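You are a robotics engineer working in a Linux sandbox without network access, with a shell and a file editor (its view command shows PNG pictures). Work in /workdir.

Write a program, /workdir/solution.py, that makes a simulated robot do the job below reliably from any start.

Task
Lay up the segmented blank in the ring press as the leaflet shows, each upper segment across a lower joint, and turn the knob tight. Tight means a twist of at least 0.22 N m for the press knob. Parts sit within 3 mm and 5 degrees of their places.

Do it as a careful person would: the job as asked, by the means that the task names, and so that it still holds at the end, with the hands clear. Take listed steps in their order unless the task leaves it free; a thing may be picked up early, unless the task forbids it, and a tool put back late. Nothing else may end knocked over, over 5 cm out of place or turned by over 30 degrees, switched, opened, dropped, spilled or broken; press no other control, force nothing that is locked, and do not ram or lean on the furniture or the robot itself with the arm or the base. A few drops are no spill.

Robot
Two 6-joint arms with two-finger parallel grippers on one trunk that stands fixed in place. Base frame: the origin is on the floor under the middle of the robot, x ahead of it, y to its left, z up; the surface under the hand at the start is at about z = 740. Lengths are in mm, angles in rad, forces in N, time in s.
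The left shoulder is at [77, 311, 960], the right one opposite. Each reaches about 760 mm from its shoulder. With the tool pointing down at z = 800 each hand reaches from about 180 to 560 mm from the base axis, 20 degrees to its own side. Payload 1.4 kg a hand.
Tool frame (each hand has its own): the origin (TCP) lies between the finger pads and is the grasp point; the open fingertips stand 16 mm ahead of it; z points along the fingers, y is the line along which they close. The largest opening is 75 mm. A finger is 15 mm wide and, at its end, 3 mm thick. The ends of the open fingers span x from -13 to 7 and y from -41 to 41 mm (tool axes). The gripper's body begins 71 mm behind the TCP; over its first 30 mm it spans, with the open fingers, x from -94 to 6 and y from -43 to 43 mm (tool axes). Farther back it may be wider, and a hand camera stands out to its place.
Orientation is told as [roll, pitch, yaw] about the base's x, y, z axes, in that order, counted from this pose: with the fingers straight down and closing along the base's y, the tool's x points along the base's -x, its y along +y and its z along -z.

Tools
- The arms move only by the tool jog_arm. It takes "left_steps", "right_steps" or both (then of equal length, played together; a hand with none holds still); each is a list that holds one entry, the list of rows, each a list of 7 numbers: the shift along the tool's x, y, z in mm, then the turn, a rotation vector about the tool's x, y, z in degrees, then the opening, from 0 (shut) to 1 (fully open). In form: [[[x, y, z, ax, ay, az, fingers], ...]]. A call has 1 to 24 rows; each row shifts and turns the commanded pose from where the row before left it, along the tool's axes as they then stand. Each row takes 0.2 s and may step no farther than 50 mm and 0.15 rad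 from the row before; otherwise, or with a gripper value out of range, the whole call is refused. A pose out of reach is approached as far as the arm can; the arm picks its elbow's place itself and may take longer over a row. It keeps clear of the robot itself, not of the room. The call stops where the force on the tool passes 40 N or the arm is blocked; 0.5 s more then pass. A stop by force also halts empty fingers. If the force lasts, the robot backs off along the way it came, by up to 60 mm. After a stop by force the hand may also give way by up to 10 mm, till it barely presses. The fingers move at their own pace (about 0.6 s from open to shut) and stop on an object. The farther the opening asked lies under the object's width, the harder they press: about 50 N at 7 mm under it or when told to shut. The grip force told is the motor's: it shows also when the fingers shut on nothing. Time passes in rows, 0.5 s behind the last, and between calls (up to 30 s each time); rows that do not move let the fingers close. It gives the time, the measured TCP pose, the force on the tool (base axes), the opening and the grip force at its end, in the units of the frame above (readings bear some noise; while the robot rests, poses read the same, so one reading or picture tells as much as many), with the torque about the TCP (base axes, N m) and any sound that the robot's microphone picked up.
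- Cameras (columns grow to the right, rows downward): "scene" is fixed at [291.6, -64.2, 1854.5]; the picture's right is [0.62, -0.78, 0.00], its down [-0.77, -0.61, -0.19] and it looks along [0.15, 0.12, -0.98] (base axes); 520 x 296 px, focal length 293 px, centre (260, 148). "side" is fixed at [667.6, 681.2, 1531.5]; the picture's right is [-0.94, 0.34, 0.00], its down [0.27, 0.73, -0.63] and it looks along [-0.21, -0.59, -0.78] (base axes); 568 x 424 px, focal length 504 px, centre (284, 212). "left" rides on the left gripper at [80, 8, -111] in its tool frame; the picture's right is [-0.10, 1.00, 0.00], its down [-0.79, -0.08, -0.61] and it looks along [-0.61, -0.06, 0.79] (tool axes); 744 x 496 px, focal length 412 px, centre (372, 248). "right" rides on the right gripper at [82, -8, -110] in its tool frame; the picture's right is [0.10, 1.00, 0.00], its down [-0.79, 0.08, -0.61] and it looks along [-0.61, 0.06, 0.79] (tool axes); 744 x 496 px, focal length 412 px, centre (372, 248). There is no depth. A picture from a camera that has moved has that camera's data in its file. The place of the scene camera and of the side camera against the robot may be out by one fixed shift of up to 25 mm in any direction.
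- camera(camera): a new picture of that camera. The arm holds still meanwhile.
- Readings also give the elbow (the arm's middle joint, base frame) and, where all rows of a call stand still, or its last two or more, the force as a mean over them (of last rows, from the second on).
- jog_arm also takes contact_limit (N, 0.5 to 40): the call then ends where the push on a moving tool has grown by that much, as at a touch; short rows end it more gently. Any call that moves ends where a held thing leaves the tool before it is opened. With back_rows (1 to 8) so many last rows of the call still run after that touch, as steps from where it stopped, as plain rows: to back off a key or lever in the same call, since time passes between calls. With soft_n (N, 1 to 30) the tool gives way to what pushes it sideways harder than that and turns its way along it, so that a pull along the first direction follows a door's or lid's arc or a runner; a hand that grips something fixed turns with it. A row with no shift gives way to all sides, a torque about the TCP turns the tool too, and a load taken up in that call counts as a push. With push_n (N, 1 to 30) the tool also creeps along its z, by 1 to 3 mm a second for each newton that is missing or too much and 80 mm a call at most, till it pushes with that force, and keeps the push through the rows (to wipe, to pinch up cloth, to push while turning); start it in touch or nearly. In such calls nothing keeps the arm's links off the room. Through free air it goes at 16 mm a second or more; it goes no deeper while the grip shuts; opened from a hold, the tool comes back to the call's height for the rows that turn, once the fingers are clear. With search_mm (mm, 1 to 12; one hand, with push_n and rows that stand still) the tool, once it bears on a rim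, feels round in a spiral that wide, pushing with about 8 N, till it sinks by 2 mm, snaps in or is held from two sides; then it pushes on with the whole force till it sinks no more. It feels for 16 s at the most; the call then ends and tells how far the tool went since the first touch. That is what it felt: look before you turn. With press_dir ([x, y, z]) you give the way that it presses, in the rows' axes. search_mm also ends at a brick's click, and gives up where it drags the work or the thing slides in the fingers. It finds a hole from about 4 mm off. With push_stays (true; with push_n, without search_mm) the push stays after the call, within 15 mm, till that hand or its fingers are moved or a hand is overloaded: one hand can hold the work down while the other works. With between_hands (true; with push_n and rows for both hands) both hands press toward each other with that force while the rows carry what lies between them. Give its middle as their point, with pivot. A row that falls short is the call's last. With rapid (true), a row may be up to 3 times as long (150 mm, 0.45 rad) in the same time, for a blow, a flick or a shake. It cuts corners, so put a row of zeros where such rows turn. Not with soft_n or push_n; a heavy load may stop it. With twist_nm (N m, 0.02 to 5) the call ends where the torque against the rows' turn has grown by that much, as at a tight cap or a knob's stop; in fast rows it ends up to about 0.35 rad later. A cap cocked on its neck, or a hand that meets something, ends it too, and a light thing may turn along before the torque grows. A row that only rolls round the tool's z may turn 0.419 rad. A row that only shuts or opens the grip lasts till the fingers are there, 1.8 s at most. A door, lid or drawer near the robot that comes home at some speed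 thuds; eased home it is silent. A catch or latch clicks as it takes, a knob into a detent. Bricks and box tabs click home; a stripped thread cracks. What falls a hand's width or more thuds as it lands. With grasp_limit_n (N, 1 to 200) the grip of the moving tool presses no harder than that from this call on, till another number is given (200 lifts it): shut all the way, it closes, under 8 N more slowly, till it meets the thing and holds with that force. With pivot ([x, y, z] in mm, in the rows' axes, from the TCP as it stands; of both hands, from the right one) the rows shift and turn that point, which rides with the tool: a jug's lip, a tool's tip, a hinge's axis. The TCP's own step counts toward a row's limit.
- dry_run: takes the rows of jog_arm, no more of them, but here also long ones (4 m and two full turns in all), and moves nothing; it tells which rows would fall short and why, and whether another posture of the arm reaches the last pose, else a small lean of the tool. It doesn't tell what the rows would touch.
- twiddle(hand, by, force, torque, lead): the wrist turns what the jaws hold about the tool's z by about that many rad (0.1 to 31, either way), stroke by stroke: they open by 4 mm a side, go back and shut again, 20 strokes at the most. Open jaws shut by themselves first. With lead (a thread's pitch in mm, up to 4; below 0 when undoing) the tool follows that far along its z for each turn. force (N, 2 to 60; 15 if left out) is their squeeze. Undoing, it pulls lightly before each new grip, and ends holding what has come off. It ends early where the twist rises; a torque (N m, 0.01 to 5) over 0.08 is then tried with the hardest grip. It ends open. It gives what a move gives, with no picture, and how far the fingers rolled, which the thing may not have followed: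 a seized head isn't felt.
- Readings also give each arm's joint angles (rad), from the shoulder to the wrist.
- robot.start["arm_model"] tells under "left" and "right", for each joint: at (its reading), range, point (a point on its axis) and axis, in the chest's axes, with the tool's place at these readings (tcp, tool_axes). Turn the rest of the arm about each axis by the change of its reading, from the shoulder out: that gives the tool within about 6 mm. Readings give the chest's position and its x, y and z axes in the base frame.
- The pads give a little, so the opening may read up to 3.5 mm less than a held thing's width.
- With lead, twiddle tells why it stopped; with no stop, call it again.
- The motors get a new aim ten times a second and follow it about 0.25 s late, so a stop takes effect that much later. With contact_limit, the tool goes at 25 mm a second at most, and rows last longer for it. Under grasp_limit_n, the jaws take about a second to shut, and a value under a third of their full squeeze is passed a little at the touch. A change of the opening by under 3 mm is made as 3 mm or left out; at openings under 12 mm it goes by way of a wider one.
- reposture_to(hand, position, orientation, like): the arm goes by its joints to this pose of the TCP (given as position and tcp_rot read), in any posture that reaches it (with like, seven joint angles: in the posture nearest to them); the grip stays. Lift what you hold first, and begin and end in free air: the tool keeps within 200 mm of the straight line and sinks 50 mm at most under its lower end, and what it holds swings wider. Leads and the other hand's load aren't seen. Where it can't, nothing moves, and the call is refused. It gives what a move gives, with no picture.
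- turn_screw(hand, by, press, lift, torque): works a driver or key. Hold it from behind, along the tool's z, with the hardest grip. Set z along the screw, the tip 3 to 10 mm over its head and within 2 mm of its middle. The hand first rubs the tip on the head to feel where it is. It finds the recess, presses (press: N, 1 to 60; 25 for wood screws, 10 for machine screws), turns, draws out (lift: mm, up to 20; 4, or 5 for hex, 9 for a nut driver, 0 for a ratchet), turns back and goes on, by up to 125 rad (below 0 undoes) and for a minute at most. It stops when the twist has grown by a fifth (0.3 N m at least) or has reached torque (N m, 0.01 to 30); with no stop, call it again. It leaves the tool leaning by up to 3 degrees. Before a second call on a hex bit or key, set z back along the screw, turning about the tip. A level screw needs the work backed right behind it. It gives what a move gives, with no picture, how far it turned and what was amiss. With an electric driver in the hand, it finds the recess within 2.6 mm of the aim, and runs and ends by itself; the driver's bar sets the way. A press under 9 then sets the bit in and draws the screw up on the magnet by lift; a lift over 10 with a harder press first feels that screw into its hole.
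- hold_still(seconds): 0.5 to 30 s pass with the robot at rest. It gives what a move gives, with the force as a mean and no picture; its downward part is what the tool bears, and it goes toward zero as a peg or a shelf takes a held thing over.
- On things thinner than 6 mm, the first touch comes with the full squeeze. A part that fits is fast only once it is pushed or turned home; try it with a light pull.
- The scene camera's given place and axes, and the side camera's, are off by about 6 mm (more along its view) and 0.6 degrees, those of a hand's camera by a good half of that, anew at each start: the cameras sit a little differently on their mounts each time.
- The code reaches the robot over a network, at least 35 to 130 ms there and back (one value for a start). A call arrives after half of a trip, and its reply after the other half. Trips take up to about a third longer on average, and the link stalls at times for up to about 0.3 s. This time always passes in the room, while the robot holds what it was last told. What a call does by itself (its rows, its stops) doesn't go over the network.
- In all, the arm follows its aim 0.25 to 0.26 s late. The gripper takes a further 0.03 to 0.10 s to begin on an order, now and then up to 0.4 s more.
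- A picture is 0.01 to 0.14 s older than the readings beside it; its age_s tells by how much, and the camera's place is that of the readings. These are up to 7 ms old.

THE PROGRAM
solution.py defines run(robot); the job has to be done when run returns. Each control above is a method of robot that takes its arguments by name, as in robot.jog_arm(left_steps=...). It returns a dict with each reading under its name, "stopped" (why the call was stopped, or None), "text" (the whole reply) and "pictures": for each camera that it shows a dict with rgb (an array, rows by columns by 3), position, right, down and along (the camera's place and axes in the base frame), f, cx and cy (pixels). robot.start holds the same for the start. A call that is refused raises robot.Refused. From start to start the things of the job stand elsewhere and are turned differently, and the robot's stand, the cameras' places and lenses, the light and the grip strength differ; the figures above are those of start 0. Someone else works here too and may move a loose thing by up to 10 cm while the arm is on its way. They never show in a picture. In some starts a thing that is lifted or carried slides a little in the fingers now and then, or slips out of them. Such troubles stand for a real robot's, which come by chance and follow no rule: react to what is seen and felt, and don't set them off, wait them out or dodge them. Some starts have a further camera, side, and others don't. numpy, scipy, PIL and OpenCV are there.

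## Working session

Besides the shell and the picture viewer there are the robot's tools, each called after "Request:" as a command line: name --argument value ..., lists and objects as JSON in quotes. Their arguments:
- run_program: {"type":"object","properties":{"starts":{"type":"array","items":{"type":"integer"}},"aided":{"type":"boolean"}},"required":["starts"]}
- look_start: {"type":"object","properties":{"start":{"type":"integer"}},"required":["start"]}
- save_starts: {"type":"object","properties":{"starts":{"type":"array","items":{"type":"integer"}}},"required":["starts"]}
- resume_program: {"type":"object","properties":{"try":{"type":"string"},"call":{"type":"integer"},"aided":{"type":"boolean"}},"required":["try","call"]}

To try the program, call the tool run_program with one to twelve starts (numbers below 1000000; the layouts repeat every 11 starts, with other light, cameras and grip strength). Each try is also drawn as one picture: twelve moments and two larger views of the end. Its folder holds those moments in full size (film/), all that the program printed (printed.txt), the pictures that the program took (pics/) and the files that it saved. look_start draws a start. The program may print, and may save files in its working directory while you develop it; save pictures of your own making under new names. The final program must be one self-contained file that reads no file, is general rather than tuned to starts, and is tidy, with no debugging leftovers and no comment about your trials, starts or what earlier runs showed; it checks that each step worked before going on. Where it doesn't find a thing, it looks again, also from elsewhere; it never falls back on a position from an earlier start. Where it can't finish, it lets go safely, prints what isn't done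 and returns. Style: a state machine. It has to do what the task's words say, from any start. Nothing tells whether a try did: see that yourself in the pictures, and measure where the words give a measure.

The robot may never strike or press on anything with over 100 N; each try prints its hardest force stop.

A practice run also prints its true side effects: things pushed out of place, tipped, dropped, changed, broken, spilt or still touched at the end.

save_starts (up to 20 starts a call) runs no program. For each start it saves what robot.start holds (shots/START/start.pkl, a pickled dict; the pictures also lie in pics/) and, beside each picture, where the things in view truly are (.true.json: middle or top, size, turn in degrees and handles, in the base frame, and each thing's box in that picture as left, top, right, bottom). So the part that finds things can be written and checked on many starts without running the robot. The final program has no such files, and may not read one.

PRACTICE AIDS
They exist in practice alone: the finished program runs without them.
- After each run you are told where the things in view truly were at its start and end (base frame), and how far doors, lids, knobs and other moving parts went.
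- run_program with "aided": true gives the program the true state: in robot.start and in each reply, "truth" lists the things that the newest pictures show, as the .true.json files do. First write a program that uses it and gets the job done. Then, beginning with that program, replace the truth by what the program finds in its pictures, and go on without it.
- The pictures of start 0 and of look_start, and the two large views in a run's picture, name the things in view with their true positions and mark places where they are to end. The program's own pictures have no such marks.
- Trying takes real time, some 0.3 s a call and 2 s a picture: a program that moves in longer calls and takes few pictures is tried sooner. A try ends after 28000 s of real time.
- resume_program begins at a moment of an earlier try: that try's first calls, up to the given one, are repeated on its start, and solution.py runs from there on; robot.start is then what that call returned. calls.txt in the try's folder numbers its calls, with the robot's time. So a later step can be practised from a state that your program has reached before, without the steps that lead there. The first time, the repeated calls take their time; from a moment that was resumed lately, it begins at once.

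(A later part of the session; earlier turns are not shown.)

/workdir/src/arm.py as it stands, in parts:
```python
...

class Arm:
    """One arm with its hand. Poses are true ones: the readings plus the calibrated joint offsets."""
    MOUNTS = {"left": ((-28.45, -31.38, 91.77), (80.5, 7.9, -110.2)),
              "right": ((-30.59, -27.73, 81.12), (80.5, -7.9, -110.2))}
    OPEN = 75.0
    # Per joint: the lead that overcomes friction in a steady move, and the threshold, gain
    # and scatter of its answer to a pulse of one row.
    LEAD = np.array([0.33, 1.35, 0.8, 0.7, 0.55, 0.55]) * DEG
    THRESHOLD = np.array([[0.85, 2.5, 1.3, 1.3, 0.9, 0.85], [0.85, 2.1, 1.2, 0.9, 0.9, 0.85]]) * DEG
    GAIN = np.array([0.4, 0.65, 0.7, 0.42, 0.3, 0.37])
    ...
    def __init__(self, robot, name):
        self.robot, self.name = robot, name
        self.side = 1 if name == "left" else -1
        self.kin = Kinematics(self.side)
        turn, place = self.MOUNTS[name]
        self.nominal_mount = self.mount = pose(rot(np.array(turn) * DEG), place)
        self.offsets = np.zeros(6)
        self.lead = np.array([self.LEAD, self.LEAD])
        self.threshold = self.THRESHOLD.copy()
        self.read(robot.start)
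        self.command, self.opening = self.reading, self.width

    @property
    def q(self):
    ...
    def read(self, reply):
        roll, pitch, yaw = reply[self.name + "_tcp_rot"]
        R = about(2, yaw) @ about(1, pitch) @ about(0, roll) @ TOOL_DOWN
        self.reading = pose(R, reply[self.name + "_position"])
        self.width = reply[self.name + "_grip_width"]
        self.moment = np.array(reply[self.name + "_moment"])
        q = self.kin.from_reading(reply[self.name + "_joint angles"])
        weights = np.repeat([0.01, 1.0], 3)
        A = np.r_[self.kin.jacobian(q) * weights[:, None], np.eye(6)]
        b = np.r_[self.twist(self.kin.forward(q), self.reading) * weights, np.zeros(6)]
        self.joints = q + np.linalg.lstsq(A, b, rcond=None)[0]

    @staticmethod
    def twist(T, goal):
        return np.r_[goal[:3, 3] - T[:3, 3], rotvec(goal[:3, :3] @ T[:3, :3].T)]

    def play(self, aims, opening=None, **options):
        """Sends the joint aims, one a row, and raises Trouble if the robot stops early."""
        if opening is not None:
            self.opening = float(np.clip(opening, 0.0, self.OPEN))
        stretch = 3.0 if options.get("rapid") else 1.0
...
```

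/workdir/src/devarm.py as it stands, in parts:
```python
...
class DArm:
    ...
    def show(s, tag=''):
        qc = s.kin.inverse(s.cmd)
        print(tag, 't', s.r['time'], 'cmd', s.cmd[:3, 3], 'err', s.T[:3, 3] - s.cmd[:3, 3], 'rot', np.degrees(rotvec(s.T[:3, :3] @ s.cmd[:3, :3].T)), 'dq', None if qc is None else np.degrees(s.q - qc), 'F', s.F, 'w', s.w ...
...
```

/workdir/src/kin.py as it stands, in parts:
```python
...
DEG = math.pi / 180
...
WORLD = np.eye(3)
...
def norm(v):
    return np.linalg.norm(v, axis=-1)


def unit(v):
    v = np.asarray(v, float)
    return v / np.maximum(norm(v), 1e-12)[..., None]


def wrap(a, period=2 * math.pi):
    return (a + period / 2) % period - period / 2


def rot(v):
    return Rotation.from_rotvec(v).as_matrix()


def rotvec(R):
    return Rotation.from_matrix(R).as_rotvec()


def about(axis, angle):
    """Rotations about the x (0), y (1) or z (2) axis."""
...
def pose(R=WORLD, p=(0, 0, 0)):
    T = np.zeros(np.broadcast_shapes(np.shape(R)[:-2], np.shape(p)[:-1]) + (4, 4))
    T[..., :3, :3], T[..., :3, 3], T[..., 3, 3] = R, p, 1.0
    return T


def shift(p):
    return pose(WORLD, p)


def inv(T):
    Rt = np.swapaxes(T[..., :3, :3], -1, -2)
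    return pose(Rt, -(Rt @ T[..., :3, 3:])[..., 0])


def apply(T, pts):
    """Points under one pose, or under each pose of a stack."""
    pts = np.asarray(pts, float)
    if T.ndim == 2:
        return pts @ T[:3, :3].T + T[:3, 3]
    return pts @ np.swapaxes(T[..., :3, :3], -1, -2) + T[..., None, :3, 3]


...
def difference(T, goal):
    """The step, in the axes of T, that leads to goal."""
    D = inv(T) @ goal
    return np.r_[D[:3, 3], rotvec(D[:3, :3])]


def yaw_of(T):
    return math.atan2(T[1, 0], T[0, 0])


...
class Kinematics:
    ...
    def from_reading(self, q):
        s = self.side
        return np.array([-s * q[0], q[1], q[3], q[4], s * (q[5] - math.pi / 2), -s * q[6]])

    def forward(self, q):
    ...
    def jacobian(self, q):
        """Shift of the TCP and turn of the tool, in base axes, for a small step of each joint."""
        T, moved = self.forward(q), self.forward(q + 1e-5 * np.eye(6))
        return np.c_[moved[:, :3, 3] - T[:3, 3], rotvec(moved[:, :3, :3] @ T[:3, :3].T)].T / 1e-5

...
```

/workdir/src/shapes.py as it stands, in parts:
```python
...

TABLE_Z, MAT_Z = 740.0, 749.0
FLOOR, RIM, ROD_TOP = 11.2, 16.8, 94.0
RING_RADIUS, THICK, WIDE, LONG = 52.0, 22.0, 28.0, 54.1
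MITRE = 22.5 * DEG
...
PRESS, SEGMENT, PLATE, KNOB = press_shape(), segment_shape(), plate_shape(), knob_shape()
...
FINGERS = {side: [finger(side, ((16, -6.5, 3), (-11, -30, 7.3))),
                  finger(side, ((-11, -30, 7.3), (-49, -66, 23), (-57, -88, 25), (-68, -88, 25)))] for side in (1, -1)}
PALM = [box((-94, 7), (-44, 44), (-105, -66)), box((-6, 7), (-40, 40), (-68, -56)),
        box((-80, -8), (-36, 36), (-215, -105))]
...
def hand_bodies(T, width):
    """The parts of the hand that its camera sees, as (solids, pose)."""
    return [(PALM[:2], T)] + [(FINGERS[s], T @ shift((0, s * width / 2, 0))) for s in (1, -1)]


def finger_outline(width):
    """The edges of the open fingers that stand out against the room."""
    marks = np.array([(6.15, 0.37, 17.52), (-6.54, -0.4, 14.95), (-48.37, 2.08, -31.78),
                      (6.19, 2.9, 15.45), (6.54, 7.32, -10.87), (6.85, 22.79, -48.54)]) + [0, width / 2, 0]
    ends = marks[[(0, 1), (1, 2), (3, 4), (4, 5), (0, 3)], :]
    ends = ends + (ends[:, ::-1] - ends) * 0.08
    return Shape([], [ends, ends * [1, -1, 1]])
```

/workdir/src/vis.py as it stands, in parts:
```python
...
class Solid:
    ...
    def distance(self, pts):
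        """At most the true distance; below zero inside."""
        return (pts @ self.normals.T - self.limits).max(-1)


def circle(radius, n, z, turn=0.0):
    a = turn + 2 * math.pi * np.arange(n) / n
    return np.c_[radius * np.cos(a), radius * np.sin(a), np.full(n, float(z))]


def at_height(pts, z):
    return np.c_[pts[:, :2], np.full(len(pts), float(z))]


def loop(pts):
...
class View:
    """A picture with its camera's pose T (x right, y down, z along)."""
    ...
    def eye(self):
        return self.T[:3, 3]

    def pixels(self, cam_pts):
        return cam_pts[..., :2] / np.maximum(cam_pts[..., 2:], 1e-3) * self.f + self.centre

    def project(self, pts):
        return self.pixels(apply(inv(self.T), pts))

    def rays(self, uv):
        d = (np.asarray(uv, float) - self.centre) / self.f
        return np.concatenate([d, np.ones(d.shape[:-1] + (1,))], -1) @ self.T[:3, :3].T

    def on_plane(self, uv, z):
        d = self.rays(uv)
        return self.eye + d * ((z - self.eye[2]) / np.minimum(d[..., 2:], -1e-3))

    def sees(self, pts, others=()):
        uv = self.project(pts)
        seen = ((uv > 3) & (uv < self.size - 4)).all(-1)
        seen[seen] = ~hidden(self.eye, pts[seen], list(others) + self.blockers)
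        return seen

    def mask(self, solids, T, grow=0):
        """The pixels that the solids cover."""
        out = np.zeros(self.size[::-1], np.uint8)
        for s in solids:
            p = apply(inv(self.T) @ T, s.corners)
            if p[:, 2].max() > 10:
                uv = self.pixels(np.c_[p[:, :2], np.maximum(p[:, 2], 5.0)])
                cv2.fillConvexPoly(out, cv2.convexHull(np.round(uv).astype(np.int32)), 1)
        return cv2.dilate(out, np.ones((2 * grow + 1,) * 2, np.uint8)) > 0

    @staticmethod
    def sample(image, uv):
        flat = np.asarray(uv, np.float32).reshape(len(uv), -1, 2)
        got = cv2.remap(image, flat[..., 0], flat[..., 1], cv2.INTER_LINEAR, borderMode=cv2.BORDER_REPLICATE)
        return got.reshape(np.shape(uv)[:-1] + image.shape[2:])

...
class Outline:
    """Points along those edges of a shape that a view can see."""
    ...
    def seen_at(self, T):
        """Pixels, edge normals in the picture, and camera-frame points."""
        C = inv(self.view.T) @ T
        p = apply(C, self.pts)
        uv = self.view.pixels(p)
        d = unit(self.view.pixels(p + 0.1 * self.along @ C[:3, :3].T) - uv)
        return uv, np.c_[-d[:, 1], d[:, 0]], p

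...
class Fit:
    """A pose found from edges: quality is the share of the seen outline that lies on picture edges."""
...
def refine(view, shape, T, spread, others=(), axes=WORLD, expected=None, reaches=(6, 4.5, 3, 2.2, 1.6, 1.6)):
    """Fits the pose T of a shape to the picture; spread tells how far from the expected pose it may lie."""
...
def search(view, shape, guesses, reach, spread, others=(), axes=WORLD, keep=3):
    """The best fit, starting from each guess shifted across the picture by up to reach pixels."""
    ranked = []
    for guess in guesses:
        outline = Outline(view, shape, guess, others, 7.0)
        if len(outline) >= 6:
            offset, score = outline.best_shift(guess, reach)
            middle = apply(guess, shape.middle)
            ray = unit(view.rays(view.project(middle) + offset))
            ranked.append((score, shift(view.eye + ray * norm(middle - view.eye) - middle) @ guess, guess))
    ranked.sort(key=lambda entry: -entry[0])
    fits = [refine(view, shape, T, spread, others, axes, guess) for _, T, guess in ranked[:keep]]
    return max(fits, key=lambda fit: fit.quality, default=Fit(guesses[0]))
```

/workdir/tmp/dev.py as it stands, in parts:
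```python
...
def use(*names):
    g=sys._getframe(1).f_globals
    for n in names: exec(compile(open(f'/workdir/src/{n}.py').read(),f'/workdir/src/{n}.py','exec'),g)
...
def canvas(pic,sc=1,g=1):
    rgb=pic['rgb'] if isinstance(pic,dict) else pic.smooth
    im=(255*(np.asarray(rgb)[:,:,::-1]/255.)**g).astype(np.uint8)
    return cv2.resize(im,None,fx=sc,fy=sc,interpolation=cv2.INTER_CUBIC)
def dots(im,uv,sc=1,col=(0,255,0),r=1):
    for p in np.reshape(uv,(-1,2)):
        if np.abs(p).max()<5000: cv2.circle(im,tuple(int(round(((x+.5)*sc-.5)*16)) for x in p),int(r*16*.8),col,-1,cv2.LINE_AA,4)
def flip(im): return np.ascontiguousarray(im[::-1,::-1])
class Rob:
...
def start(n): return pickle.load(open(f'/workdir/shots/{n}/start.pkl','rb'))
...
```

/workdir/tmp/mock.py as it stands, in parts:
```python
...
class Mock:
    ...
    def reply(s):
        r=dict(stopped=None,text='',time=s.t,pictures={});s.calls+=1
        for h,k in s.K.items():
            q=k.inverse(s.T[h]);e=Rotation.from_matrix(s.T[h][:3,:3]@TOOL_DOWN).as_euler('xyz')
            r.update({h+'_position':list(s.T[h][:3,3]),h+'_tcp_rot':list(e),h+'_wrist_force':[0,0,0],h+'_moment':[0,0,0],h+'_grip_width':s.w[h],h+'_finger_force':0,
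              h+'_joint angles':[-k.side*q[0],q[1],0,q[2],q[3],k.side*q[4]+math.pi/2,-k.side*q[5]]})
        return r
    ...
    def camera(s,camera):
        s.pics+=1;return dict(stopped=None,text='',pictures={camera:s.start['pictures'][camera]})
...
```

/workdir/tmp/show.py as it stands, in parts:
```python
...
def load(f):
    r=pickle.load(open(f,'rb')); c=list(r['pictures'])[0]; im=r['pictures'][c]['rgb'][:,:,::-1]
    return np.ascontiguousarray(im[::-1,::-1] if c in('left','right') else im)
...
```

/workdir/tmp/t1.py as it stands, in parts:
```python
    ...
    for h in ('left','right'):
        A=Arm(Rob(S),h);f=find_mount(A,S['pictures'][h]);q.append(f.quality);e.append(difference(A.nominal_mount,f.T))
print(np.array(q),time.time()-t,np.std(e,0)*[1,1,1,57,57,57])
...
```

View /workdir/tmp/m.png

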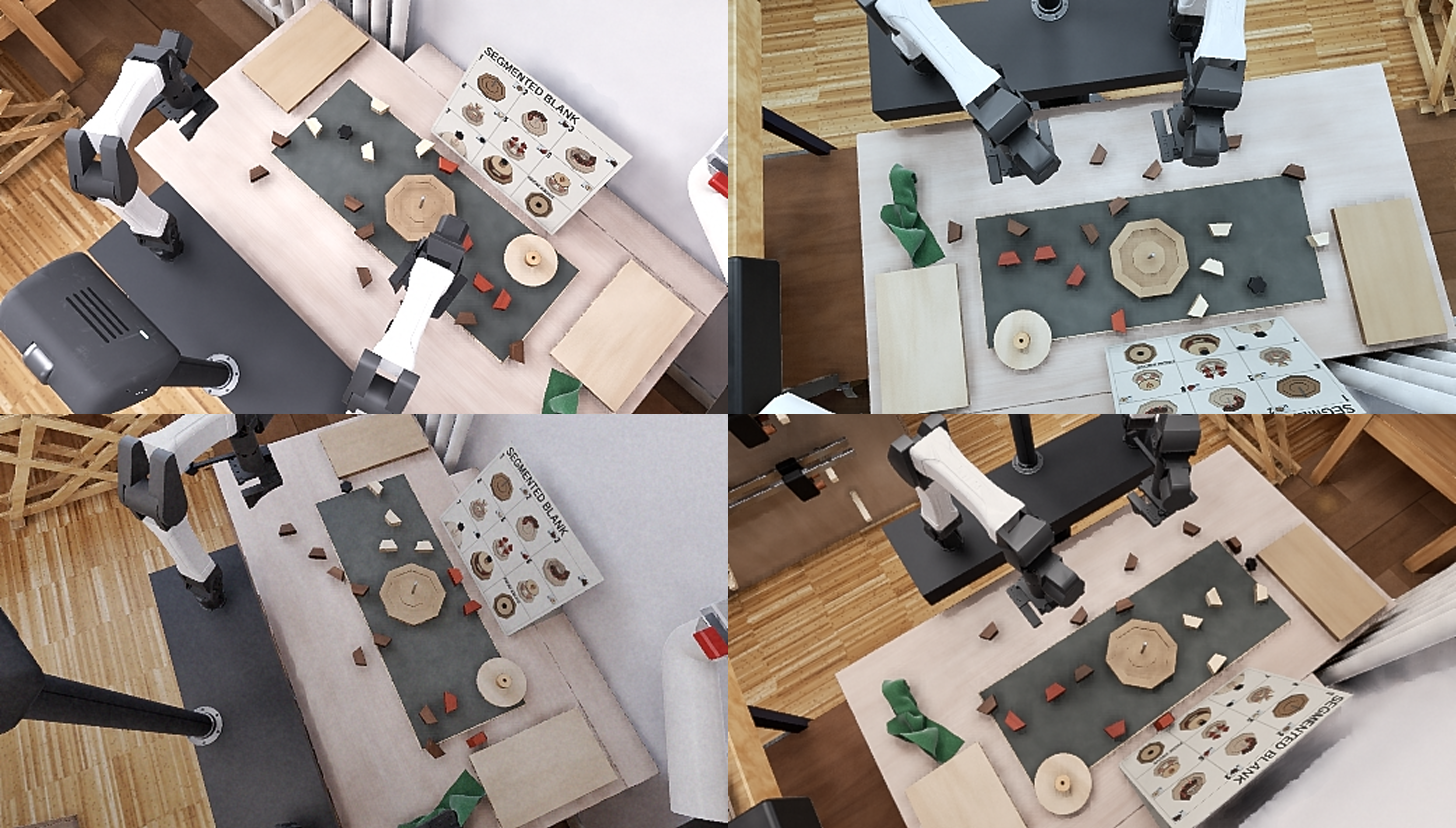

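```bash
cd /workdir && python3 - <<'E'
import re
s=open('src/arm.py').read()
s=s.replace('''        self.read(robot.start)
        self.command, self.opening = self.reading, self.width
''','''        self.read(robot.start)
        self.command, self.opening = self.reading, self.width
        self.told_mount = inv(self.reading) @ camera_pose(robot.start["pictures"][name])
''')
s=s.replace('''        self.reading = pose(R, reply[self.name + "_position"])
        self.width = reply[self.name + "_grip_width"]
        self.moment = np.array(reply[self.name + "_moment"])
        q = self.kin.from_reading(reply[self.name + "_joint angles"])
        weights = np.repeat([0.01, 1.0], 3)
        A = np.r_[self.kin.jacobian(q) * weights[:, None], np.eye(6)]
        b = np.r_[self.twist(self.kin.forward(q), self.reading) * weights, np.zeros(6)]
        self.joints = q + np.linalg.lstsq(A, b, rcond=None)[0]
''','''        self.width = reply[self.name + "_grip_width"]
        self.moment = np.array(reply[self.name + "_moment"])
        self.locate(pose(R, reply[self.name + "_position"]), self.kin.from_reading(reply[self.name + "_joint angles"]))

    def locate(self, reading, q):
        """Finds the joints, near q, that go with a reading of the tool's pose."""
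        weights = np.repeat([0.03, 3.0], 3)
        A = np.r_[self.kin.jacobian(q) * weights[:, None], np.eye(6)]
        b = np.r_[self.twist(self.kin.forward(q), reading) * weights, np.zeros(6)]
        self.reading, self.joints = reading, q + np.linalg.lstsq(A, b, rcond=None)[0]

    def picture(self):
        picture = self.robot.camera(camera=self.name)["pictures"][self.name]
        self.locate(camera_pose(picture) @ inv(self.told_mount), self.joints)
        return picture
''')
s=s.replace('''class Arm:
    """One arm''','''def camera_pose(picture):
    R = np.c_[picture["right"], picture["down"], picture["along"]]
    return pose(rot(rotvec(R)), picture["position"])


class Arm:
    """One arm''')
s=s.replace('''        self.offsets = np.zeros(6)
''','''        self.offsets = np.zeros(6)
        self.held = None
''')
open('src/arm.py','w').write(s)

s=open('src/vis.py').read()
s=s.replace('''        return (pts @ self.normals.T - self.limits).max(-1)
''','''        return (pts @ self.normals.T - self.limits).max(-1)

    def surface(self, spacing):
        """The corners and points all over the faces."""
        pts = [self.corners]
        for a, b, c in self.corners[ConvexHull(self.corners).simplices]:
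            n = int(2 * norm(np.array([b - a, c - b, a - c])).max() / spacing) + 1
            i, j = np.triu_indices(n + 1)
            pts.append(a + (np.outer(i, b - c) + np.outer(j, c - a)) / n)
        pts = np.concatenate(pts)
        return pts[np.unique(np.round(pts / spacing), axis=0, return_index=True)[1]]
''')
s=s.replace('''    def mask(self, solids, T, grow=0):
        """The pixels that the solids cover."""
        out = np.zeros(self.size[::-1], np.uint8)
        for s in solids:
            p = apply(inv(self.T) @ T, s.corners)
            if p[:, 2].max() > 10:
                uv = self.pixels(np.c_[p[:, :2], np.maximum(p[:, 2], 5.0)])
                cv2.fillConvexPoly(out, cv2.convexHull(np.round(uv).astype(np.int32)), 1)
        return cv2.dilate(out, np.ones((2 * grow + 1,) * 2, np.uint8)) > 0
''','''    def silhouette(self, solids, T, size, origin=0.0, scale=1.0):
        """The pixels that the solids cover, in a window of the picture."""
        out = np.zeros(size[::-1], np.uint8)
        for s in solids:
            p = apply(inv(self.T) @ T, s.corners)
            if p[:, 2].max() > 10:
                uv = (self.pixels(np.c_[p[:, :2], np.maximum(p[:, 2], 5.0)]) - origin) * scale
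                cv2.fillConvexPoly(out, cv2.convexHull(np.round(uv).astype(np.int32)), 1)
        return out

    def mask(self, bodies, grow=0):
        """The pixels that the bodies cover, and those within grow of them."""
        out = np.zeros(self.size[::-1], np.uint8)
        for solids, T, _ in bodies:
            out |= self.silhouette(solids, T, self.size)
        return cv2.dilate(out, np.ones((2 * grow + 1,) * 2, np.uint8)) > 0

    def slid(self, shape, T, offset):
        """The pose moved across the picture by an offset in pixels."""
        middle = apply(T, shape.middle)
        ray = unit(self.rays(self.project(middle) + offset))
        return shift(self.eye + ray * norm(middle - self.eye) - middle) @ T

    def scale_at(self, spot):
        """Pixels to the millimetre."""
        return self.f / max((spot - self.eye) @ self.T[:3, 2], 20.0)
''')
s=s.replace('''            middle = apply(guess, shape.middle)
            ray = unit(view.rays(view.project(middle) + offset))
            ranked.append((score, shift(view.eye + ray * norm(middle - view.eye) - middle) @ guess, guess))
''','''            ranked.append((score, view.slid(shape, guess, offset), guess))
''')
open('src/vis.py','w').write(s)
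E
cat > src/colour.py <<'E'


# --------------------------------------------------------------------------- things from colours

class Colours:
    """Which pixels of a view have the colour of each material."""

    def __init__(self, view, on_mat):
        logs = np.log(cv2.GaussianBlur(view.smooth, (0, 0), 0.8) + 4)
        tones = np.dstack([logs[..., 0] - logs[..., 1], logs[..., 1] - logs[..., 2], logs[..., 1]])
        grid = np.mgrid[260:720:15, -460:620:15, MAT_Z:MAT_Z + 1].reshape(3, -1).T
        grid = grid[view.sees(grid)]
        samples = view.sample(tones, view.project(grid)) if len(grid) else np.zeros((0, 3))
        mat, table = samples[on_mat(grid, 15)], samples[~on_mat(grid, -15)]
        mat = mat if len(mat) > 20 else tones[::8, ::8].reshape(-1, 3)
        mat = np.median(mat[mat[:, 2] <= np.percentile(mat[:, 2], 60)], axis=0)
        table = table[(table[:, 2] > mat[2] + 0.35) & (np.abs(table[:, :2] - mat[:2] - (0.1, 0.03)) < 0.06).all(1)]
        table = np.median(table, axis=0) if len(table) > 40 else mat + (0.10, 0.03, 0.7)
        red, yellow = tones[..., 0] - table[0], tones[..., 1] - table[1]
        light = tones[..., 2] - mat[2]
        coarse = view.on_plane(np.dstack(np.meshgrid(*(np.arange(1.5, n, 4) for n in view.size))), MAT_Z)
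        over_mat = cv2.resize(on_mat(coarse, 4).astype(np.uint8), tuple(view.size.tolist())) > 0
        padauk = red - 0.5 * yellow > 0.42
        walnut = (red > 0.15) & (red - 0.8 * yellow > 0.04) & ~padauk
        pale = ((yellow - 0.5 * red > 0.035) & (light > -0.3) & (red > -0.055)) | (over_mat & (light > 0.35))
        black = (light < -0.4) & (red < 0.12) & (red > -0.2)
        self.view, self.free = view, ~view.mask(view.blockers, 7)
        self.masks = {"walnut": walnut, "padauk": padauk, "pale": pale & ~walnut & ~padauk, "black": black}

    def blobs(self, material, open_pixels, height):
        """Each patch of the material among the open pixels: its middle at that height and its breadth (mm)."""
        mask = cv2.morphologyEx((self.masks[material] & open_pixels).astype(np.uint8), cv2.MORPH_OPEN,
                                cv2.getStructuringElement(cv2.MORPH_ELLIPSE, (9, 9)))
        _, _, stats, middles = cv2.connectedComponentsWithStats(mask)
        for area, middle in sorted(zip(stats[1:, cv2.CC_STAT_AREA].tolist(), middles[1:].tolist()), reverse=True):
            spot = self.view.on_plane(middle, height)
            yield spot, math.sqrt(area) / self.view.scale_at(spot)

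    def share(self, material, open_pixels, body):
        """How much of the body's picture has the colour of the material."""
        covered = self.view.mask([body]) & open_pixels
        return (covered & self.masks[material]).sum() / (covered.sum() + 10)

    def matches(self, material, open_pixels, shape, guesses):
        """The guesses, each slid to where its silhouette best covers the material, the best first."""
        view, middle = self.view, apply(guesses[0], shape.middle)
        scale = min(1.0, 22 / (shape.radius * view.scale_at(middle)))
        warp = np.c_[np.eye(2) * scale, 50 - view.project(middle) * scale]
        votes = np.where(open_pixels, np.where(self.masks[material], 1.0, -1.0), -0.2).astype(np.float32)
        votes = cv2.warpAffine(votes, warp, (101, 101), borderValue=-0.2)
        ranked = []
        for T in guesses:
            stamp = view.silhouette(shape.solids, T, (61, 61), view.project(middle) - 30 / scale, scale)
            _, score, _, at = cv2.minMaxLoc(cv2.matchTemplate(votes, stamp.astype(np.float32), cv2.TM_CCORR))
            ranked.append((score, view.slid(shape, T, (np.array(at) - 20) / scale)))
        return [T for _, T in sorted(ranked, key=lambda entry: -entry[0])]
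E
cat > src/scene.py <<'E'


# --------------------------------------------------------------------------- what stands where

class Kind:
    """A sort of thing: its shape, colour, number, breadth in a picture (mm), and the ways it can lie."""

    def __init__(self, name, shape, material, number, breadth, rests):
        self.name, self.shape, self.material, self.number, self.breadth = name, shape, material, number, breadth
        turns = [about(2, yaw * DEG) @ R for R, yaws in rests for yaw in yaws]
        self.rests = [pose(R, (0, 0, -(shape.corners @ R[2]).min())) for R in turns]


SEGMENT_RESTS = [(WORLD, range(0, 360, 15)), (about(0, -90 * DEG), range(0, 180, 15)),
                 (about(0, 90 * DEG), range(0, 180, 15)), (about(1, 90 * DEG) @ about(2, MITRE), range(0, 360, 20))]
WALNUT = Kind("walnut segment", SEGMENT, "walnut", 8, (20, 90), SEGMENT_RESTS)
MAPLE = Kind("maple segment", SEGMENT, "pale", 4, (18, 70), SEGMENT_RESTS)
PADAUK = Kind("padauk segment", SEGMENT, "padauk", 4, (18, 90), SEGMENT_RESTS)
TOP_PLATE = Kind("plate", PLATE, "pale", 1, (65, 150), [(WORLD, [0])])
STAR_KNOB = Kind("knob", KNOB, "black", 1, (20, 50), [(WORLD, range(0, 60, 15))])
RING_PRESS = Kind("press", PRESS, "pale", 1, (95, 210), [(WORLD, (0, 15, -15))])
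PARTS = [TOP_PLATE, PADAUK, WALNUT, MAPLE, STAR_KNOB]


class Thing:
    def __init__(self, kind, T, distance=math.inf):
        self.kind, self.shape, self.T = kind, kind.shape, T
        self.distance = distance
        self.seat = None

    @property
    def p(self):
        return self.T[:3, 3]

    @property
    def body(self):
        return self.shape.solids, self.T, 0.5


class Scene:
    """The arms, the press with what is laid in it, the loose parts and the furniture around them."""

    def __init__(self, robot):
        self.arms = [Arm(robot, "left"), Arm(robot, "right")]
        self.press, self.things = None, []
        self.home = pose(WORLD, (570, 0, MAT_Z))

    @property
    def loose(self):
        held = [arm.held for arm in self.arms]
        return [t for t in self.things if t.seat is None and t not in held]

    @property
    def laid(self):
        return [t for t in self.things if t.seat is not None]

    def other(self, arm):
        return self.arms[arm is self.arms[0]]

    def on_mat(self, pts, margin=0.0):
        return (np.abs(pts[..., :2] - self.home[:2, 3]) < MAT_HALF - margin).all(-1)

    def ground(self, pts):
        return np.where(self.on_mat(pts), MAT_Z, TABLE_Z)

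    def bodies(self, *left_out):
        return [t.body for t in [self.press] + self.things if t is not None and t not in left_out]

    def view(self, arm, picture):
        hands = [body for a in self.arms for body in hand_bodies(a.T, a.width)]
        return View(picture, arm.T @ arm.mount, hands)

    def look(self, arm):
        return self.view(arm, arm.picture())

    def move_press(self, T):
        for thing in self.laid:
            thing.T = T @ inv(self.press.T) @ thing.T
        self.press.T = T

    def in_sight(self, view, thing):
        """The share of a thing that the view should show."""
        return view.sees(apply(thing.T, thing.shape.corners), self.bodies(thing)).mean()

    def identify(self, colours, open_pixels, kind, spot, tries=6):
        """The best fit of the kind to the patch of colour at the spot."""
        view, others = colours.view, self.bodies()
        guesses = [shift((*spot[:2], self.ground(spot))) @ rest for rest in kind.rests]
        guesses = colours.matches(kind.material, open_pixels, kind.shape, guesses)[:tries]
        wide = (10, 8, 6, 4.5, 3, 2.2, 1.6, 1.6)
        fits = [refine(view, kind.shape, T, (9, 9, 7, 8, 8, 15), others, reaches=wide) for T in guesses]
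        for fit in fits:
            share = colours.share(kind.material, open_pixels, (kind.shape.solids, fit.T, 0))
            fit.quality *= min(1.0, share / 0.7) * min(1.0, fit.seen / 0.6)
        return max(fits, key=lambda fit: fit.quality)

    def find(self, colours, kind):
        """Yields the things of a kind that the view shows and that are not known yet."""
        view, tried = colours.view, []
        while len(tried) < 12:
            open_pixels = colours.free & ~view.mask(self.bodies(), 5)
            spots = [spot for spot, breadth in colours.blobs(kind.material, open_pixels, MAT_Z + 11)
                     if kind.breadth[0] < breadth < kind.breadth[1] and self.on_table(spot)
                     and norm(spot - view.eye) < 620 and all(norm(spot - old) > 6 for old in tried)]
            if not spots:
                return
            tried.append(spots[0])
            fit = self.identify(colours, open_pixels, kind, spots[0])
            if fit.quality > 0.42:
                yield Thing(kind, fit.T, norm(fit.T[:3, 3] - view.eye) / fit.quality)

    def on_table(self, spot):
        return 215 < spot[0] < 775 and abs(spot[1] - self.home[1, 3]) < 560

    def take_stock(self, view):
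        """Follows the loose things in the view, forgets those that are gone and adds those that are new."""
        colours = Colours(view, self.on_mat)
        for thing in self.loose:
            distance = norm(thing.p - view.eye)
            if distance < 560 and self.in_sight(view, thing) > 0.7:
                others = self.bodies(thing)
                fit = search(view, thing.shape, [thing.T], int(9 * view.scale_at(thing.p)), (6, 6, 5, 5, 5, 8), others)
                share = colours.share(thing.kind.material, colours.free, (thing.shape.solids, fit.T, 0))
                if fit.quality > 0.45 and share > 0.5:
                    if distance / fit.quality < thing.distance:
                        thing.T, thing.distance = fit.T, distance / fit.quality
                elif share < 0.3 or distance < thing.distance * 0.6:
                    self.things.remove(thing)
        for kind in PARTS:
            for thing in self.find(colours, kind):
                self.things.append(thing)

    def missing(self):
        return [kind for kind in PARTS if sum(t.kind is kind for t in self.things) < kind.number]


def find_mount(arm, picture):
    """The true place of the hand's camera, from the outline of the open fingers."""
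    view = View(picture, arm.nominal_mount)
    guesses = [shift(arm.nominal_mount[:3, 2] * depth) for depth in (-8, -4, 0, 4, 8)]
    fit = search(view, finger_outline(arm.width), guesses, 24, (4, 4, 4, 0.3, 0.3, 0.3))
    return Fit(inv(fit.T) @ arm.nominal_mount, fit.quality)


def squared_up(T):
    """Of the eight poses in which the press looks the same, the one that faces the robot."""
    return T @ pose(about(2, wrap(yaw_of(T), 2 * MITRE) - yaw_of(T)))


def calibrate(arms, sightings):
    """Sets the joint offsets with which all sightings (arm, joints, press in the camera's frame) agree.

    Returns the pose of the press and the largest disagreement left (mm).
    """
    def press_at(x):
        return pose(about(2, x[14] * DEG), (x[12], x[13], MAT_Z))

    def residuals(x):
        errors = []
        for arm, joints, seen in sightings:
            offsets = x[:12].reshape(2, 6)[arms.index(arm)] * DEG
            errors.append(difference(press_at(x), arm.kin.forward(joints + offsets) @ arm.mount @ seen))
        return np.r_[(np.array(errors) / [2.0, 2.0, 1.3, 0.4 * DEG, 0.4 * DEG, 0.5 * DEG]).ravel(), x[:12] / 2.5]

    arm, joints, seen = sightings[0]
    first = arm.kin.forward(joints + arm.offsets) @ arm.mount @ seen
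    best = least_squares(residuals, np.r_[np.zeros(12), first[:2, 3], yaw_of(first) / DEG], loss="soft_l1", f_scale=2.0)
    for arm, offsets in zip(arms, best.x[:12].reshape(2, 6)):
        arm.offsets = offsets * DEG
    return press_at(best.x), 2 * norm(best.fun[:-12].reshape(-1, 6)[:, :3]).max()
E
python3 - <<'E'
s=open('/workdir/src/shapes.py').read()
s=s.replace('''TABLE_Z, MAT_Z = 740.0, 749.0
''','''TABLE_Z, MAT_Z = 740.0, 749.0
MAT_HALF = np.array([152.0, 398.0])
''')
s=s.replace('''    """The parts of the hand that its camera sees, as (solids, pose)."""
    return [(PALM[:2], T)] + [(FINGERS[s], T @ shift((0, s * width / 2, 0))) for s in (1, -1)]
''','''    """The parts of the hand that its camera sees."""
    return [(PALM[:2], T, 1.5)] + [(FINGERS[s], T @ shift((0, s * width / 2, 0)), 1.0) for s in (1, -1)]
''')
open('/workdir/src/shapes.py','w').write(s)
E
cat > tmp/b1.py <<'E'
import sys;sys.path.insert(0,'/workdir/tmp')
from dev import *
use('kin','vis','shapes','arm','colour','scene')
for n in (0,2,5):
    r=Rob(start(n));S=Scene(r);L=pickle.load(open(f'/workdir/runs/008_start{n}/cal.pkl','rb'));A={a.name:a for a in S.arms}
    for a in S.arms: a.mount=find_mount(a,r.start['pictures'][a.name]).T
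    sight=[];t=time.time()
    for l in L:
        a=A[l['hand']];a.locate(camera_pose(l['pic'])@inv(a.told_mount),l['q']);a.width=l['w']
        v=S.view(a,l['pic']);c=Colours(v,S.on_mat);f=list(itertools.islice(S.find(c,RING_PRESS),1))
        print(l['hand'],l['tag'],[ (x.p.round(),round(norm(x.p-v.eye)/x.distance,2)) for x in f])
        if f: sight.append((a,a.joints,inv(v.T)@squared_up(f[0].T)))
    P,e=calibrate(S.arms,sight);print(n,P[:3,3],yaw_of(P)/DEG,e,[a.offsets/DEG for a in S.arms],time.time()-t)
E
python3 tmp/b1.py
```

```text
left survey [(array([577.,   6., 751.]), np.float64(0.89))]
left survey []
left view [(array([582.,  -6., 764.]), np.float64(0.46))]
left view [(array([577., -11., 759.]), np.float64(0.92))]
left view [(array([581.,  -7., 760.]), np.float64(0.91))]
left view []
left view [(array([578., -10., 760.]), np.float64(0.92))]
left view [(array([583.,  -7., 758.]), np.float64(0.91))]
left view [(array([581.,  -7., 762.]), np.float64(0.91))]
left view [(array([581.,  -6., 758.]), np.float64(0.89))]
left view [(array([579., -10., 762.]), np.float64(0.92))]
left view [(array([575.,  -7., 756.]), np.float64(0.9))]
left view [(array([578.,  -6., 760.]), np.float64(0.89))]
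left base []
left lash []
left lash []
left lash [(array([580.,  -6., 760.]), np.float64(0.91))]
left lash [(array([579.,  -6., 759.]), np.float64(0.54))]
left finger []
left finger []
left finger []
left finger []
right survey [(array([568.,   4., 752.]), np.float64(0.85))]
right survey [(array([563.,   1., 746.]), np.float64(0.82))]
right view []
right view [(array([568.,   3., 750.]), np.float64(0.9))]
right view []
right view [(array([566.,  -2., 745.]), np.float64(0.89))]
right view [(array([570.,   1., 747.]), np.float64(0.87))]
right view [(array([568.,  -0., 745.]), np.float64(0.88))]
right view []
right view [(array([566.,   4., 750.]), np.float64(0.9))]
right view [(array([569.,  -0., 749.]), np.float64(0.89))]
right view []
right view [(array([567.,   0., 750.]), np.float64(0.9))]
right finger []
right finger []
right finger []
right finger []
0 [569.   7. 749.] 0.9159681732939714 6.7487445113108 [array([ 1.63,  0.94, -0.72,  2.71, -1.46, -0.69]), array([ 1.28,  0.55, -0.85, -0.16, -1.47, -0.34])] 3.9038584232330322
left survey [(array([561., 138., 745.]), np.float64(0.8))]
left survey [(array([570., 137., 748.]), np.float64(0.83))]
left view [(array([569., 144., 747.]), np.float64(0.81))]
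left view [(array([575., 148., 749.]), np.float64(0.83))]
left view [(array([579., 143., 751.]), np.float64(0.79))]
left view [(array([577., 146., 749.]), np.float64(0.84))]
left view [(array([575., 142., 749.]), np.float64(0.85))]
left view [(array([575., 142., 748.]), np.float64(0.83))]
left view [(array([567., 143., 747.]), np.float64(0.85))]
left view [(array([571., 142., 749.]), np.float64(0.86))]
left view []
left view [(array([577., 146., 749.]), np.float64(0.67))]
left view [(array([569., 147., 747.]), np.float64(0.78))]
left base []
left lash []
left lash []
left lash []
left lash []
right survey [(array([593., 132., 750.]), np.float64(0.85))]
right survey []
right view [(array([578., 153., 760.]), np.float64(0.87))]
right view [(array([578., 152., 761.]), np.float64(0.88))]
right view [(array([575., 152., 756.]), np.float64(0.9))]
right view []
right view [(array([576., 155., 756.]), np.float64(0.77))]
right view [(array([573., 147., 755.]), np.float64(0.9))]
right view [(array([570., 149., 754.]), np.float64(0.85))]
right view [(array([572., 150., 753.]), np.float64(0.9))]
right view [(array([582., 148., 760.]), np.float64(0.45))]
right view []
right view []
2 [574.34 149.34 749.  ] 0.4709685947941197 7.303865634480892 [array([ 0.37, -0.24,  0.19, -0.06,  0.42, -2.36]), array([-0.27,  1.47, -1.73,  1.05,  0.71, -3.5 ])] 3.8665003776550293
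left survey [(array([571., -50., 751.]), np.float64(0.82))]
left survey []
left view [(array([565., -56., 751.]), np.float64(0.51))]
left view []
left view [(array([571., -56., 754.]), np.float64(0.83))]
left view []
left view []
left view [(array([566., -56., 753.]), np.float64(0.86))]
left view [(array([570., -56., 751.]), np.float64(0.83))]
left view [(array([567., -61., 750.]), np.float64(0.87))]
left view [(array([572., -65., 759.]), np.float64(0.85))]
left view [(array([572., -53., 752.]), np.float64(0.84))]
left view [(array([568., -59., 758.]), np.float64(0.84))]
left base [(array([563., -49., 749.]), np.float64(0.56))]
left lash [(array([568., -49., 751.]), np.float64(0.48))]
left lash [(array([563., -58., 752.]), np.float64(0.51))]
left lash []
left lash []
right survey [(array([582., -62., 751.]), np.float64(0.8))]
right survey [(array([578., -51., 756.]), np.float64(0.83))]
right view [(array([580., -45., 757.]), np.float64(0.85))]
right view [(array([576., -45., 755.]), np.float64(0.83))]
right view [(array([577., -45., 754.]), np.float64(0.83))]
right view [(array([574., -45., 755.]), np.float64(0.82))]
right view [(array([574., -44., 757.]), np.float64(0.82))]
right view [(array([567., -53., 751.]), np.float64(0.85))]
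right view [(array([573., -46., 752.]), np.float64(0.85))]
right view [(array([572., -45., 753.]), np.float64(0.85))]
right view [(array([581., -47., 762.]), np.float64(0.84))]
right view [(array([575., -45., 756.]), np.float64(0.82))]
right view [(array([571., -48., 754.]), np.float64(0.84))]
5 [566.62 -46.51 749.  ] 0.44985941767522664 12.63654633213494 [array([ 0.31,  0.06, -0.05,  0.99,  0.62, -0.3 ]), array([ 0.07,  1.  , -1.22,  1.7 ,  0.52, -2.11])] 3.6633682250976562
```

```bash
cd /workdir && cat > tmp/b2.py <<'E'
import sys;sys.path.insert(0,'/workdir/tmp')
from dev import *
use('kin','vis','shapes','arm','colour','scene')
ims=[]
for n in (0,5):
    r=Rob(start(n));S=Scene(r);L=pickle.load(open(f'/workdir/runs/008_start{n}/cal.pkl','rb'));A={a.name:a for a in S.arms}
    for a in S.arms: a.mount=find_mount(a,r.start['pictures'][a.name]).T
    for l in L:
        if l['tag']!='view': continue
        a=A[l['hand']];a.locate(camera_pose(l['pic'])@inv(a.told_mount),l['q']);a.width=l['w']
        v=S.view(a,l['pic']);c=Colours(v,S.on_mat);f=list(itertools.islice(S.find(c,RING_PRESS),1))
        if not f or norm(f[0].p-v.eye)/f[0].distance<.7:
            im=canvas(l['pic']);im[c.masks['pale']&c.free]//=np.array([1,1,2],np.uint8);im[c.masks['walnut']&c.free]//=np.array([2,1,2],np.uint8);im[~c.free]//=2
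            b=[(s,b) for s,b in c.blobs('pale',c.free,760) if b>60];print(n,b)
            for s,bb in b[:2]:
                fit=S.identify(c,c.free,RING_PRESS,s);print(fit.quality,fit.seen);dots(im,Outline(v,PRESS,fit.T).seen_at(fit.T)[0],col=(0,0,255),r=1.5)
            ims.append(cv2.resize(flip(im),None,fx=.6,fy=.6,interpolation=cv2.INTER_AREA))
grid(ims[:9],3)
E
python3 tmp/b2.py
```

```text
0 [(array([572.91, -11.59, 760.  ]), np.float64(137.1783498833802)), (array([808.77, 144.16, 760.  ]), np.float64(70.3520802931981)), (array([ 773.06, -399.8 ,  760.  ]), np.float64(69.32772215628178)), (array([860.76, 524.39, 760.  ]), np.float64(63.296888747260226)), (array([ 976.29, -243.8 ,  760.  ]), np.float64(60.14176509851131)), (array([1044.31,  -81.87,  760.  ]), np.float64(63.099837983374194)), (array([2131.51, -803.35,  760.  ]), np.float64(140.63841267147333)), (array([178424.33, -86865.43,   3615.76]), np.float64(9430.57875911533))]
0.46235774735005114 1.0
0.3326492935279403 0.6896551724137931
0 [(array([564.3 , -24.65, 760.  ]), np.float64(135.0581421448981)), (array([658.02, 491.97, 760.  ]), np.float64(150.93514886729236)), (array([1433.8 , -266.91,  760.  ]), np.float64(106.82868241898736)), (array([3400.63, -701.01,  760.  ]), np.float64(75.70968259266854))]
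0.3790304241585977 0.9426386233269598
0.18410616984513795 1.0
0 [(array([547.48, -17.93, 760.  ]), np.float64(132.57293053556864)), (array([534.82, 578.06, 760.  ]), np.float64(102.66183056923175)), (array([ 811.17, -142.37,  760.  ]), np.float64(62.1812221155922)), (array([1055.03, -143.84,  760.  ]), np.float64(66.69338257811961)), (array([1879.92,  132.94,  760.  ]), np.float64(79.0889362084209))]
0.23975546430209432 0.8356374807987711
0.22039627534455403 0.4603174603174603
0 [(array([547.15, -16.45, 760.  ]), np.float64(128.66225908476142)), (array([ 812.35, -136.81,  760.  ]), np.float64(64.40519884219617)), (array([686.67, 499.6 , 760.  ]), np.float64(107.61961010347922)), (array([1109.3 , -119.16,  760.  ]), np.float64(88.87801026565637)), (array([527.46, 573.35, 760.  ]), np.float64(81.01757030155383)), (array([1919.41,  -58.46,  760.  ]), np.float64(131.5282271352894))]
0.272188502736223 0.8022875816993464
0.09581280856366318 0.47771836007130125
0 [(array([549.04,  -9.54, 760.  ]), np.float64(142.6535704924765)), (array([659.09, 516.03, 760.  ]), np.float64(131.1964421684939)), (array([1045.86, -100.05,  760.  ]), np.float64(75.77468783849258)), (array([1558.34,  -58.44,  760.  ]), np.float64(96.9358488495021))]
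0.27705017881061844 0.9782971619365609
0.2103537409871416 0.9450171821305842
0 [(array([554.79, -16.07, 760.  ]), np.float64(126.48370017812597)), (array([ 382.64, 3994.99,  760.  ]), np.float64(538.6350849187672)), (array([721.11,  98.54, 760.  ]), np.float64(71.41084634910194)), (array([562.79, 569.95, 760.  ]), np.float64(100.3903513041756)), (array([ 225.56, 1101.16,  760.  ]), np.float64(110.80206748741534)), (array([3036.01,  667.64,  760.  ]), np.float64(229.1996229962601)), (array([1133.16,  109.18,  760.  ]), np.float64(61.63768288791314))]
0.30300890260759306 0.9829642248722317
0.37671538373982516 1.0
5 [(array([557.13, -64.54, 760.  ]), np.float64(133.61300380916896)), (array([579.6 , 759.22, 760.  ]), np.float64(245.31527371946737)), (array([847.56, -30.03, 760.  ]), np.float64(74.21622341125783)), (array([3172.33,  270.83,  760.  ]), np.float64(252.24784903605115)), (array([1155.65,    9.79,  760.  ]), np.float64(60.12464122922161)), (array([1181.34,  254.19,  760.  ]), np.float64(69.30505957011691)), (array([3807.8 , 1029.25,  760.  ]), np.float64(96.15752254677876))]
0.5078913131993137 0.8233657858136301
0.17751047100863954 1.0
5 [(array([574.18, -35.76, 760.  ]), np.float64(136.660920242538)), (array([ 695.84, -466.55,  760.  ]), np.float64(102.06147871605637)), (array([ 101.66, -590.98,  760.  ]), np.float64(72.97822695732641))]
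0.2139897543312874 1.0
0.21694295116799076 0.9213973799126638
5 [(array([564.34, -30.2 , 760.  ]), np.float64(137.72471616189003)), (array([820.56, -77.46, 760.  ]), np.float64(70.51731803238134)), (array([  67.29, -679.87,  760.  ]), np.float64(88.25780782101727)), (array([1084.44, -524.77,  760.  ]), np.float64(75.0430833711447)), (array([ 1923.6 , -1418.54,   760.  ]), np.float64(139.52410414193537)), (array([ -6018.35, -11115.65,    760.  ]), np.float64(363.6579296044887))]
0.28263479306204636 0.9360374414976599
0.08874706778600507 0.37083333333333335
5 [(array([558.8 , -38.51, 760.  ]), np.float64(135.27721473888496)), (array([ 640.65, -530.13,  760.  ]), np.float64(127.2674900568748)), (array([858.46, -90.47, 760.  ]), np.float64(72.04779965519164)), (array([ -15007.36, -249923.22,   15116.51]), np.float64(26556.67616090064)), (array([10059.47, -5126.85,   760.  ]), np.float64(1044.2395603592267)), (array([1509.22, -831.52,  760.  ]), np.float64(76.14804111758875)), (array([ 8577.61, -2182.62,   760.  ]), np.float64(271.2282517535832)), (array([   3422.83, -232979.34,    4665.97]), np.float64(7148.816911924213)), (array([  414.93, -3915.85,   760.  ]), np.float64(109.85340131919706)), (array([237355.29, -78661.95,  21594.52]), np.float64(4754.407700967343))]
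0.2921764945459048 0.9862595419847329
0.2611528174507611 0.9879032258064516
```

View /workdir/tmp/m.png

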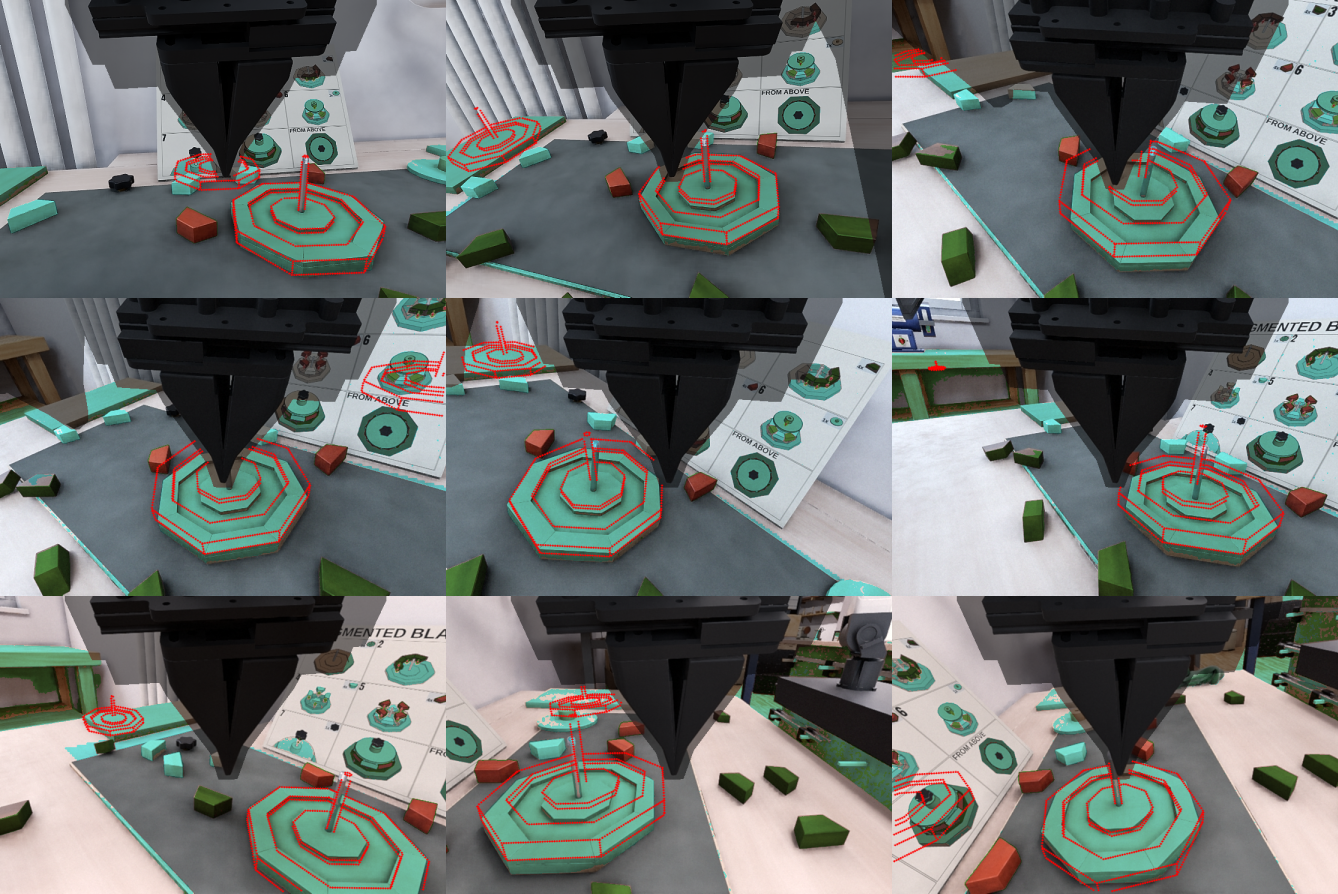

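```bash
cd /workdir && python3 - <<'E'
s=open('src/vis.py').read()
s=s.replace('''            if p[:, 2].max() > 10:
                uv = (self.pixels(np.c_[p[:, :2], np.maximum(p[:, 2], 5.0)]) - origin) * scale
''','''            if p[:, 2].min() > 10:
                uv = (self.pixels(p) - origin) * scale
''')
open('src/vis.py','w').write(s)
s=open('src/scene.py').read()
s=s.replace('''(95, 210), [(WORLD, (0, 15, -15))])''','''(95, 210), [(WORLD, range(-18, 27, 9))])''')
s=s.replace('''    def in_sight(self''','''    def sight_press(self, view):
        """The best fit of the press to the broad pale patches of a view."""
        colours, fits = Colours(view, self.on_mat), []
        for spot in self.patches(colours, RING_PRESS, colours.free)[:3]:
            spot = shift((*spot[:2], MAT_Z))
            ray = unit(spot[:3, 3] - view.eye)
            guesses = [shift(ray * depth) @ spot @ rest for depth in (-24, -12, 0, 12, 24) for rest in RING_PRESS.rests]
            fits.append(search(view, PRESS, guesses, int(28 * view.scale_at(spot[:3, 3])), (30, 30, 20, 4, 4, 8), keep=5))
        return max(fits, key=lambda fit: fit.quality, default=Fit(self.home))

    def patches(self, colours, kind, open_pixels):
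        """Where the view shows patches of the kind's colour and size."""
        return [spot for spot, breadth in colours.blobs(kind.material, open_pixels, MAT_Z + 11)
                if kind.breadth[0] < breadth < kind.breadth[1] and self.on_table(spot)
                and norm(spot - colours.view.eye) < 620]

    def in_sight(self''')
s=s.replace('''            spots = [spot for spot, breadth in colours.blobs(kind.material, open_pixels, MAT_Z + 11)
                     if kind.breadth[0] < breadth < kind.breadth[1] and self.on_table(spot)
                     and norm(spot - view.eye) < 620 and all(norm(spot - old) > 6 for old in tried)]
''','''            spots = [s for s in self.patches(colours, kind, open_pixels) if all(norm(s - old) > 6 for old in tried)]
''')
open('src/scene.py','w').write(s)
s=open('tmp/b1.py').read()
s=s.replace('''c=Colours(v,S.on_mat);f=list(itertools.islice(S.find(c,RING_PRESS),1))
        print(l['hand'],l['tag'],[ (x.p.round(),round(norm(x.p-v.eye)/x.distance,2)) for x in f])
        if f: sight.append((a,a.joints,inv(v.T)@squared_up(f[0].T)))''','''f=S.sight_press(v);print(l['tag'][0],round(f.quality,2),end=' ')
        if f.quality>.68: sight.append((a,a.joints,inv(v.T)@squared_up(f.T)))''')
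s+="    pickle.dump(([a.offsets for a in S.arms],P),open(f'/workdir/tmp/off{n}.pkl','wb'))\n"
open('tmp/b1.py','w').write(s)
E
python3 tmp/b1.py
```

```text
s 0.89 s 0.0 v 0.86 v 0.92 v 0.91 v 0.9 v 0.92 v 0.91 v 0.91 v 0.89 v 0.91 v 0.9 v 0.89 b 0.9 l 0.91 l 0.91 l 0.91 l 0.91 f 0.0 f 0.0 f 0.0 f 0.0 s 0.85 s 0.83 v 0.87 v 0.9 v 0.9 v 0.89 v 0.88 v 0.88 v 0.9 v 0.9 v 0.89 v 0.87 v 0.9 f 0.0 f 0.0 f 0.0 f 0.0 0 [567.14   8.43 749.  ] 1.1710635042801867 7.5273480025841515 [array([ 1.69,  0.51, -0.1 ,  2.56, -1.45, -0.77]), array([ 1.57,  0.25, -0.34, -0.3 , -1.59, -0.18])] 6.1416895389556885
s 0.8 s 0.84 v 0.82 v 0.84 v 0.8 v 0.86 v 0.85 v 0.84 v 0.85 v 0.86 v 0.79 v 0.58 v 0.87 b 0.83 l 0.84 l 0.85 l 0.85 l 0.53 s 0.85 s 0.16 v 0.87 v 0.88 v 0.9 v 0.87 v 0.88 v 0.9 v 0.88 v 0.9 v 0.87 v 0.84 v 0.87 2 [574.12 147.79 749.  ] 0.27703861273271374 8.392120346175487 [array([ 0.18, -0.27,  0.28, -0.12,  0.47, -2.38]), array([-0.33,  1.44, -1.69,  1.16,  0.62, -3.47])] 6.283712148666382
s 0.81 s 0.0 v 0.85 v 0.83 v 0.83 v 0.86 v 0.84 v 0.87 v 0.83 v 0.87 v 0.85 v 0.85 v 0.84 b 0.86 l 0.86 l 0.86 l 0.86 l 0.85 s 0.8 s 0.85 v 0.85 v 0.83 v 0.83 v 0.82 v 0.82 v 0.85 v 0.86 v 0.85 v 0.84 v 0.82 v 0.83 5 [568.01 -48.74 749.  ] 0.20500515395443705 12.727780277999123 [array([-0.02, -0.22,  0.67,  0.19,  0.88, -0.5 ]), array([-0.2 ,  1.05, -1.32,  1.74,  0.51, -2.12])] 6.084275960922241
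```

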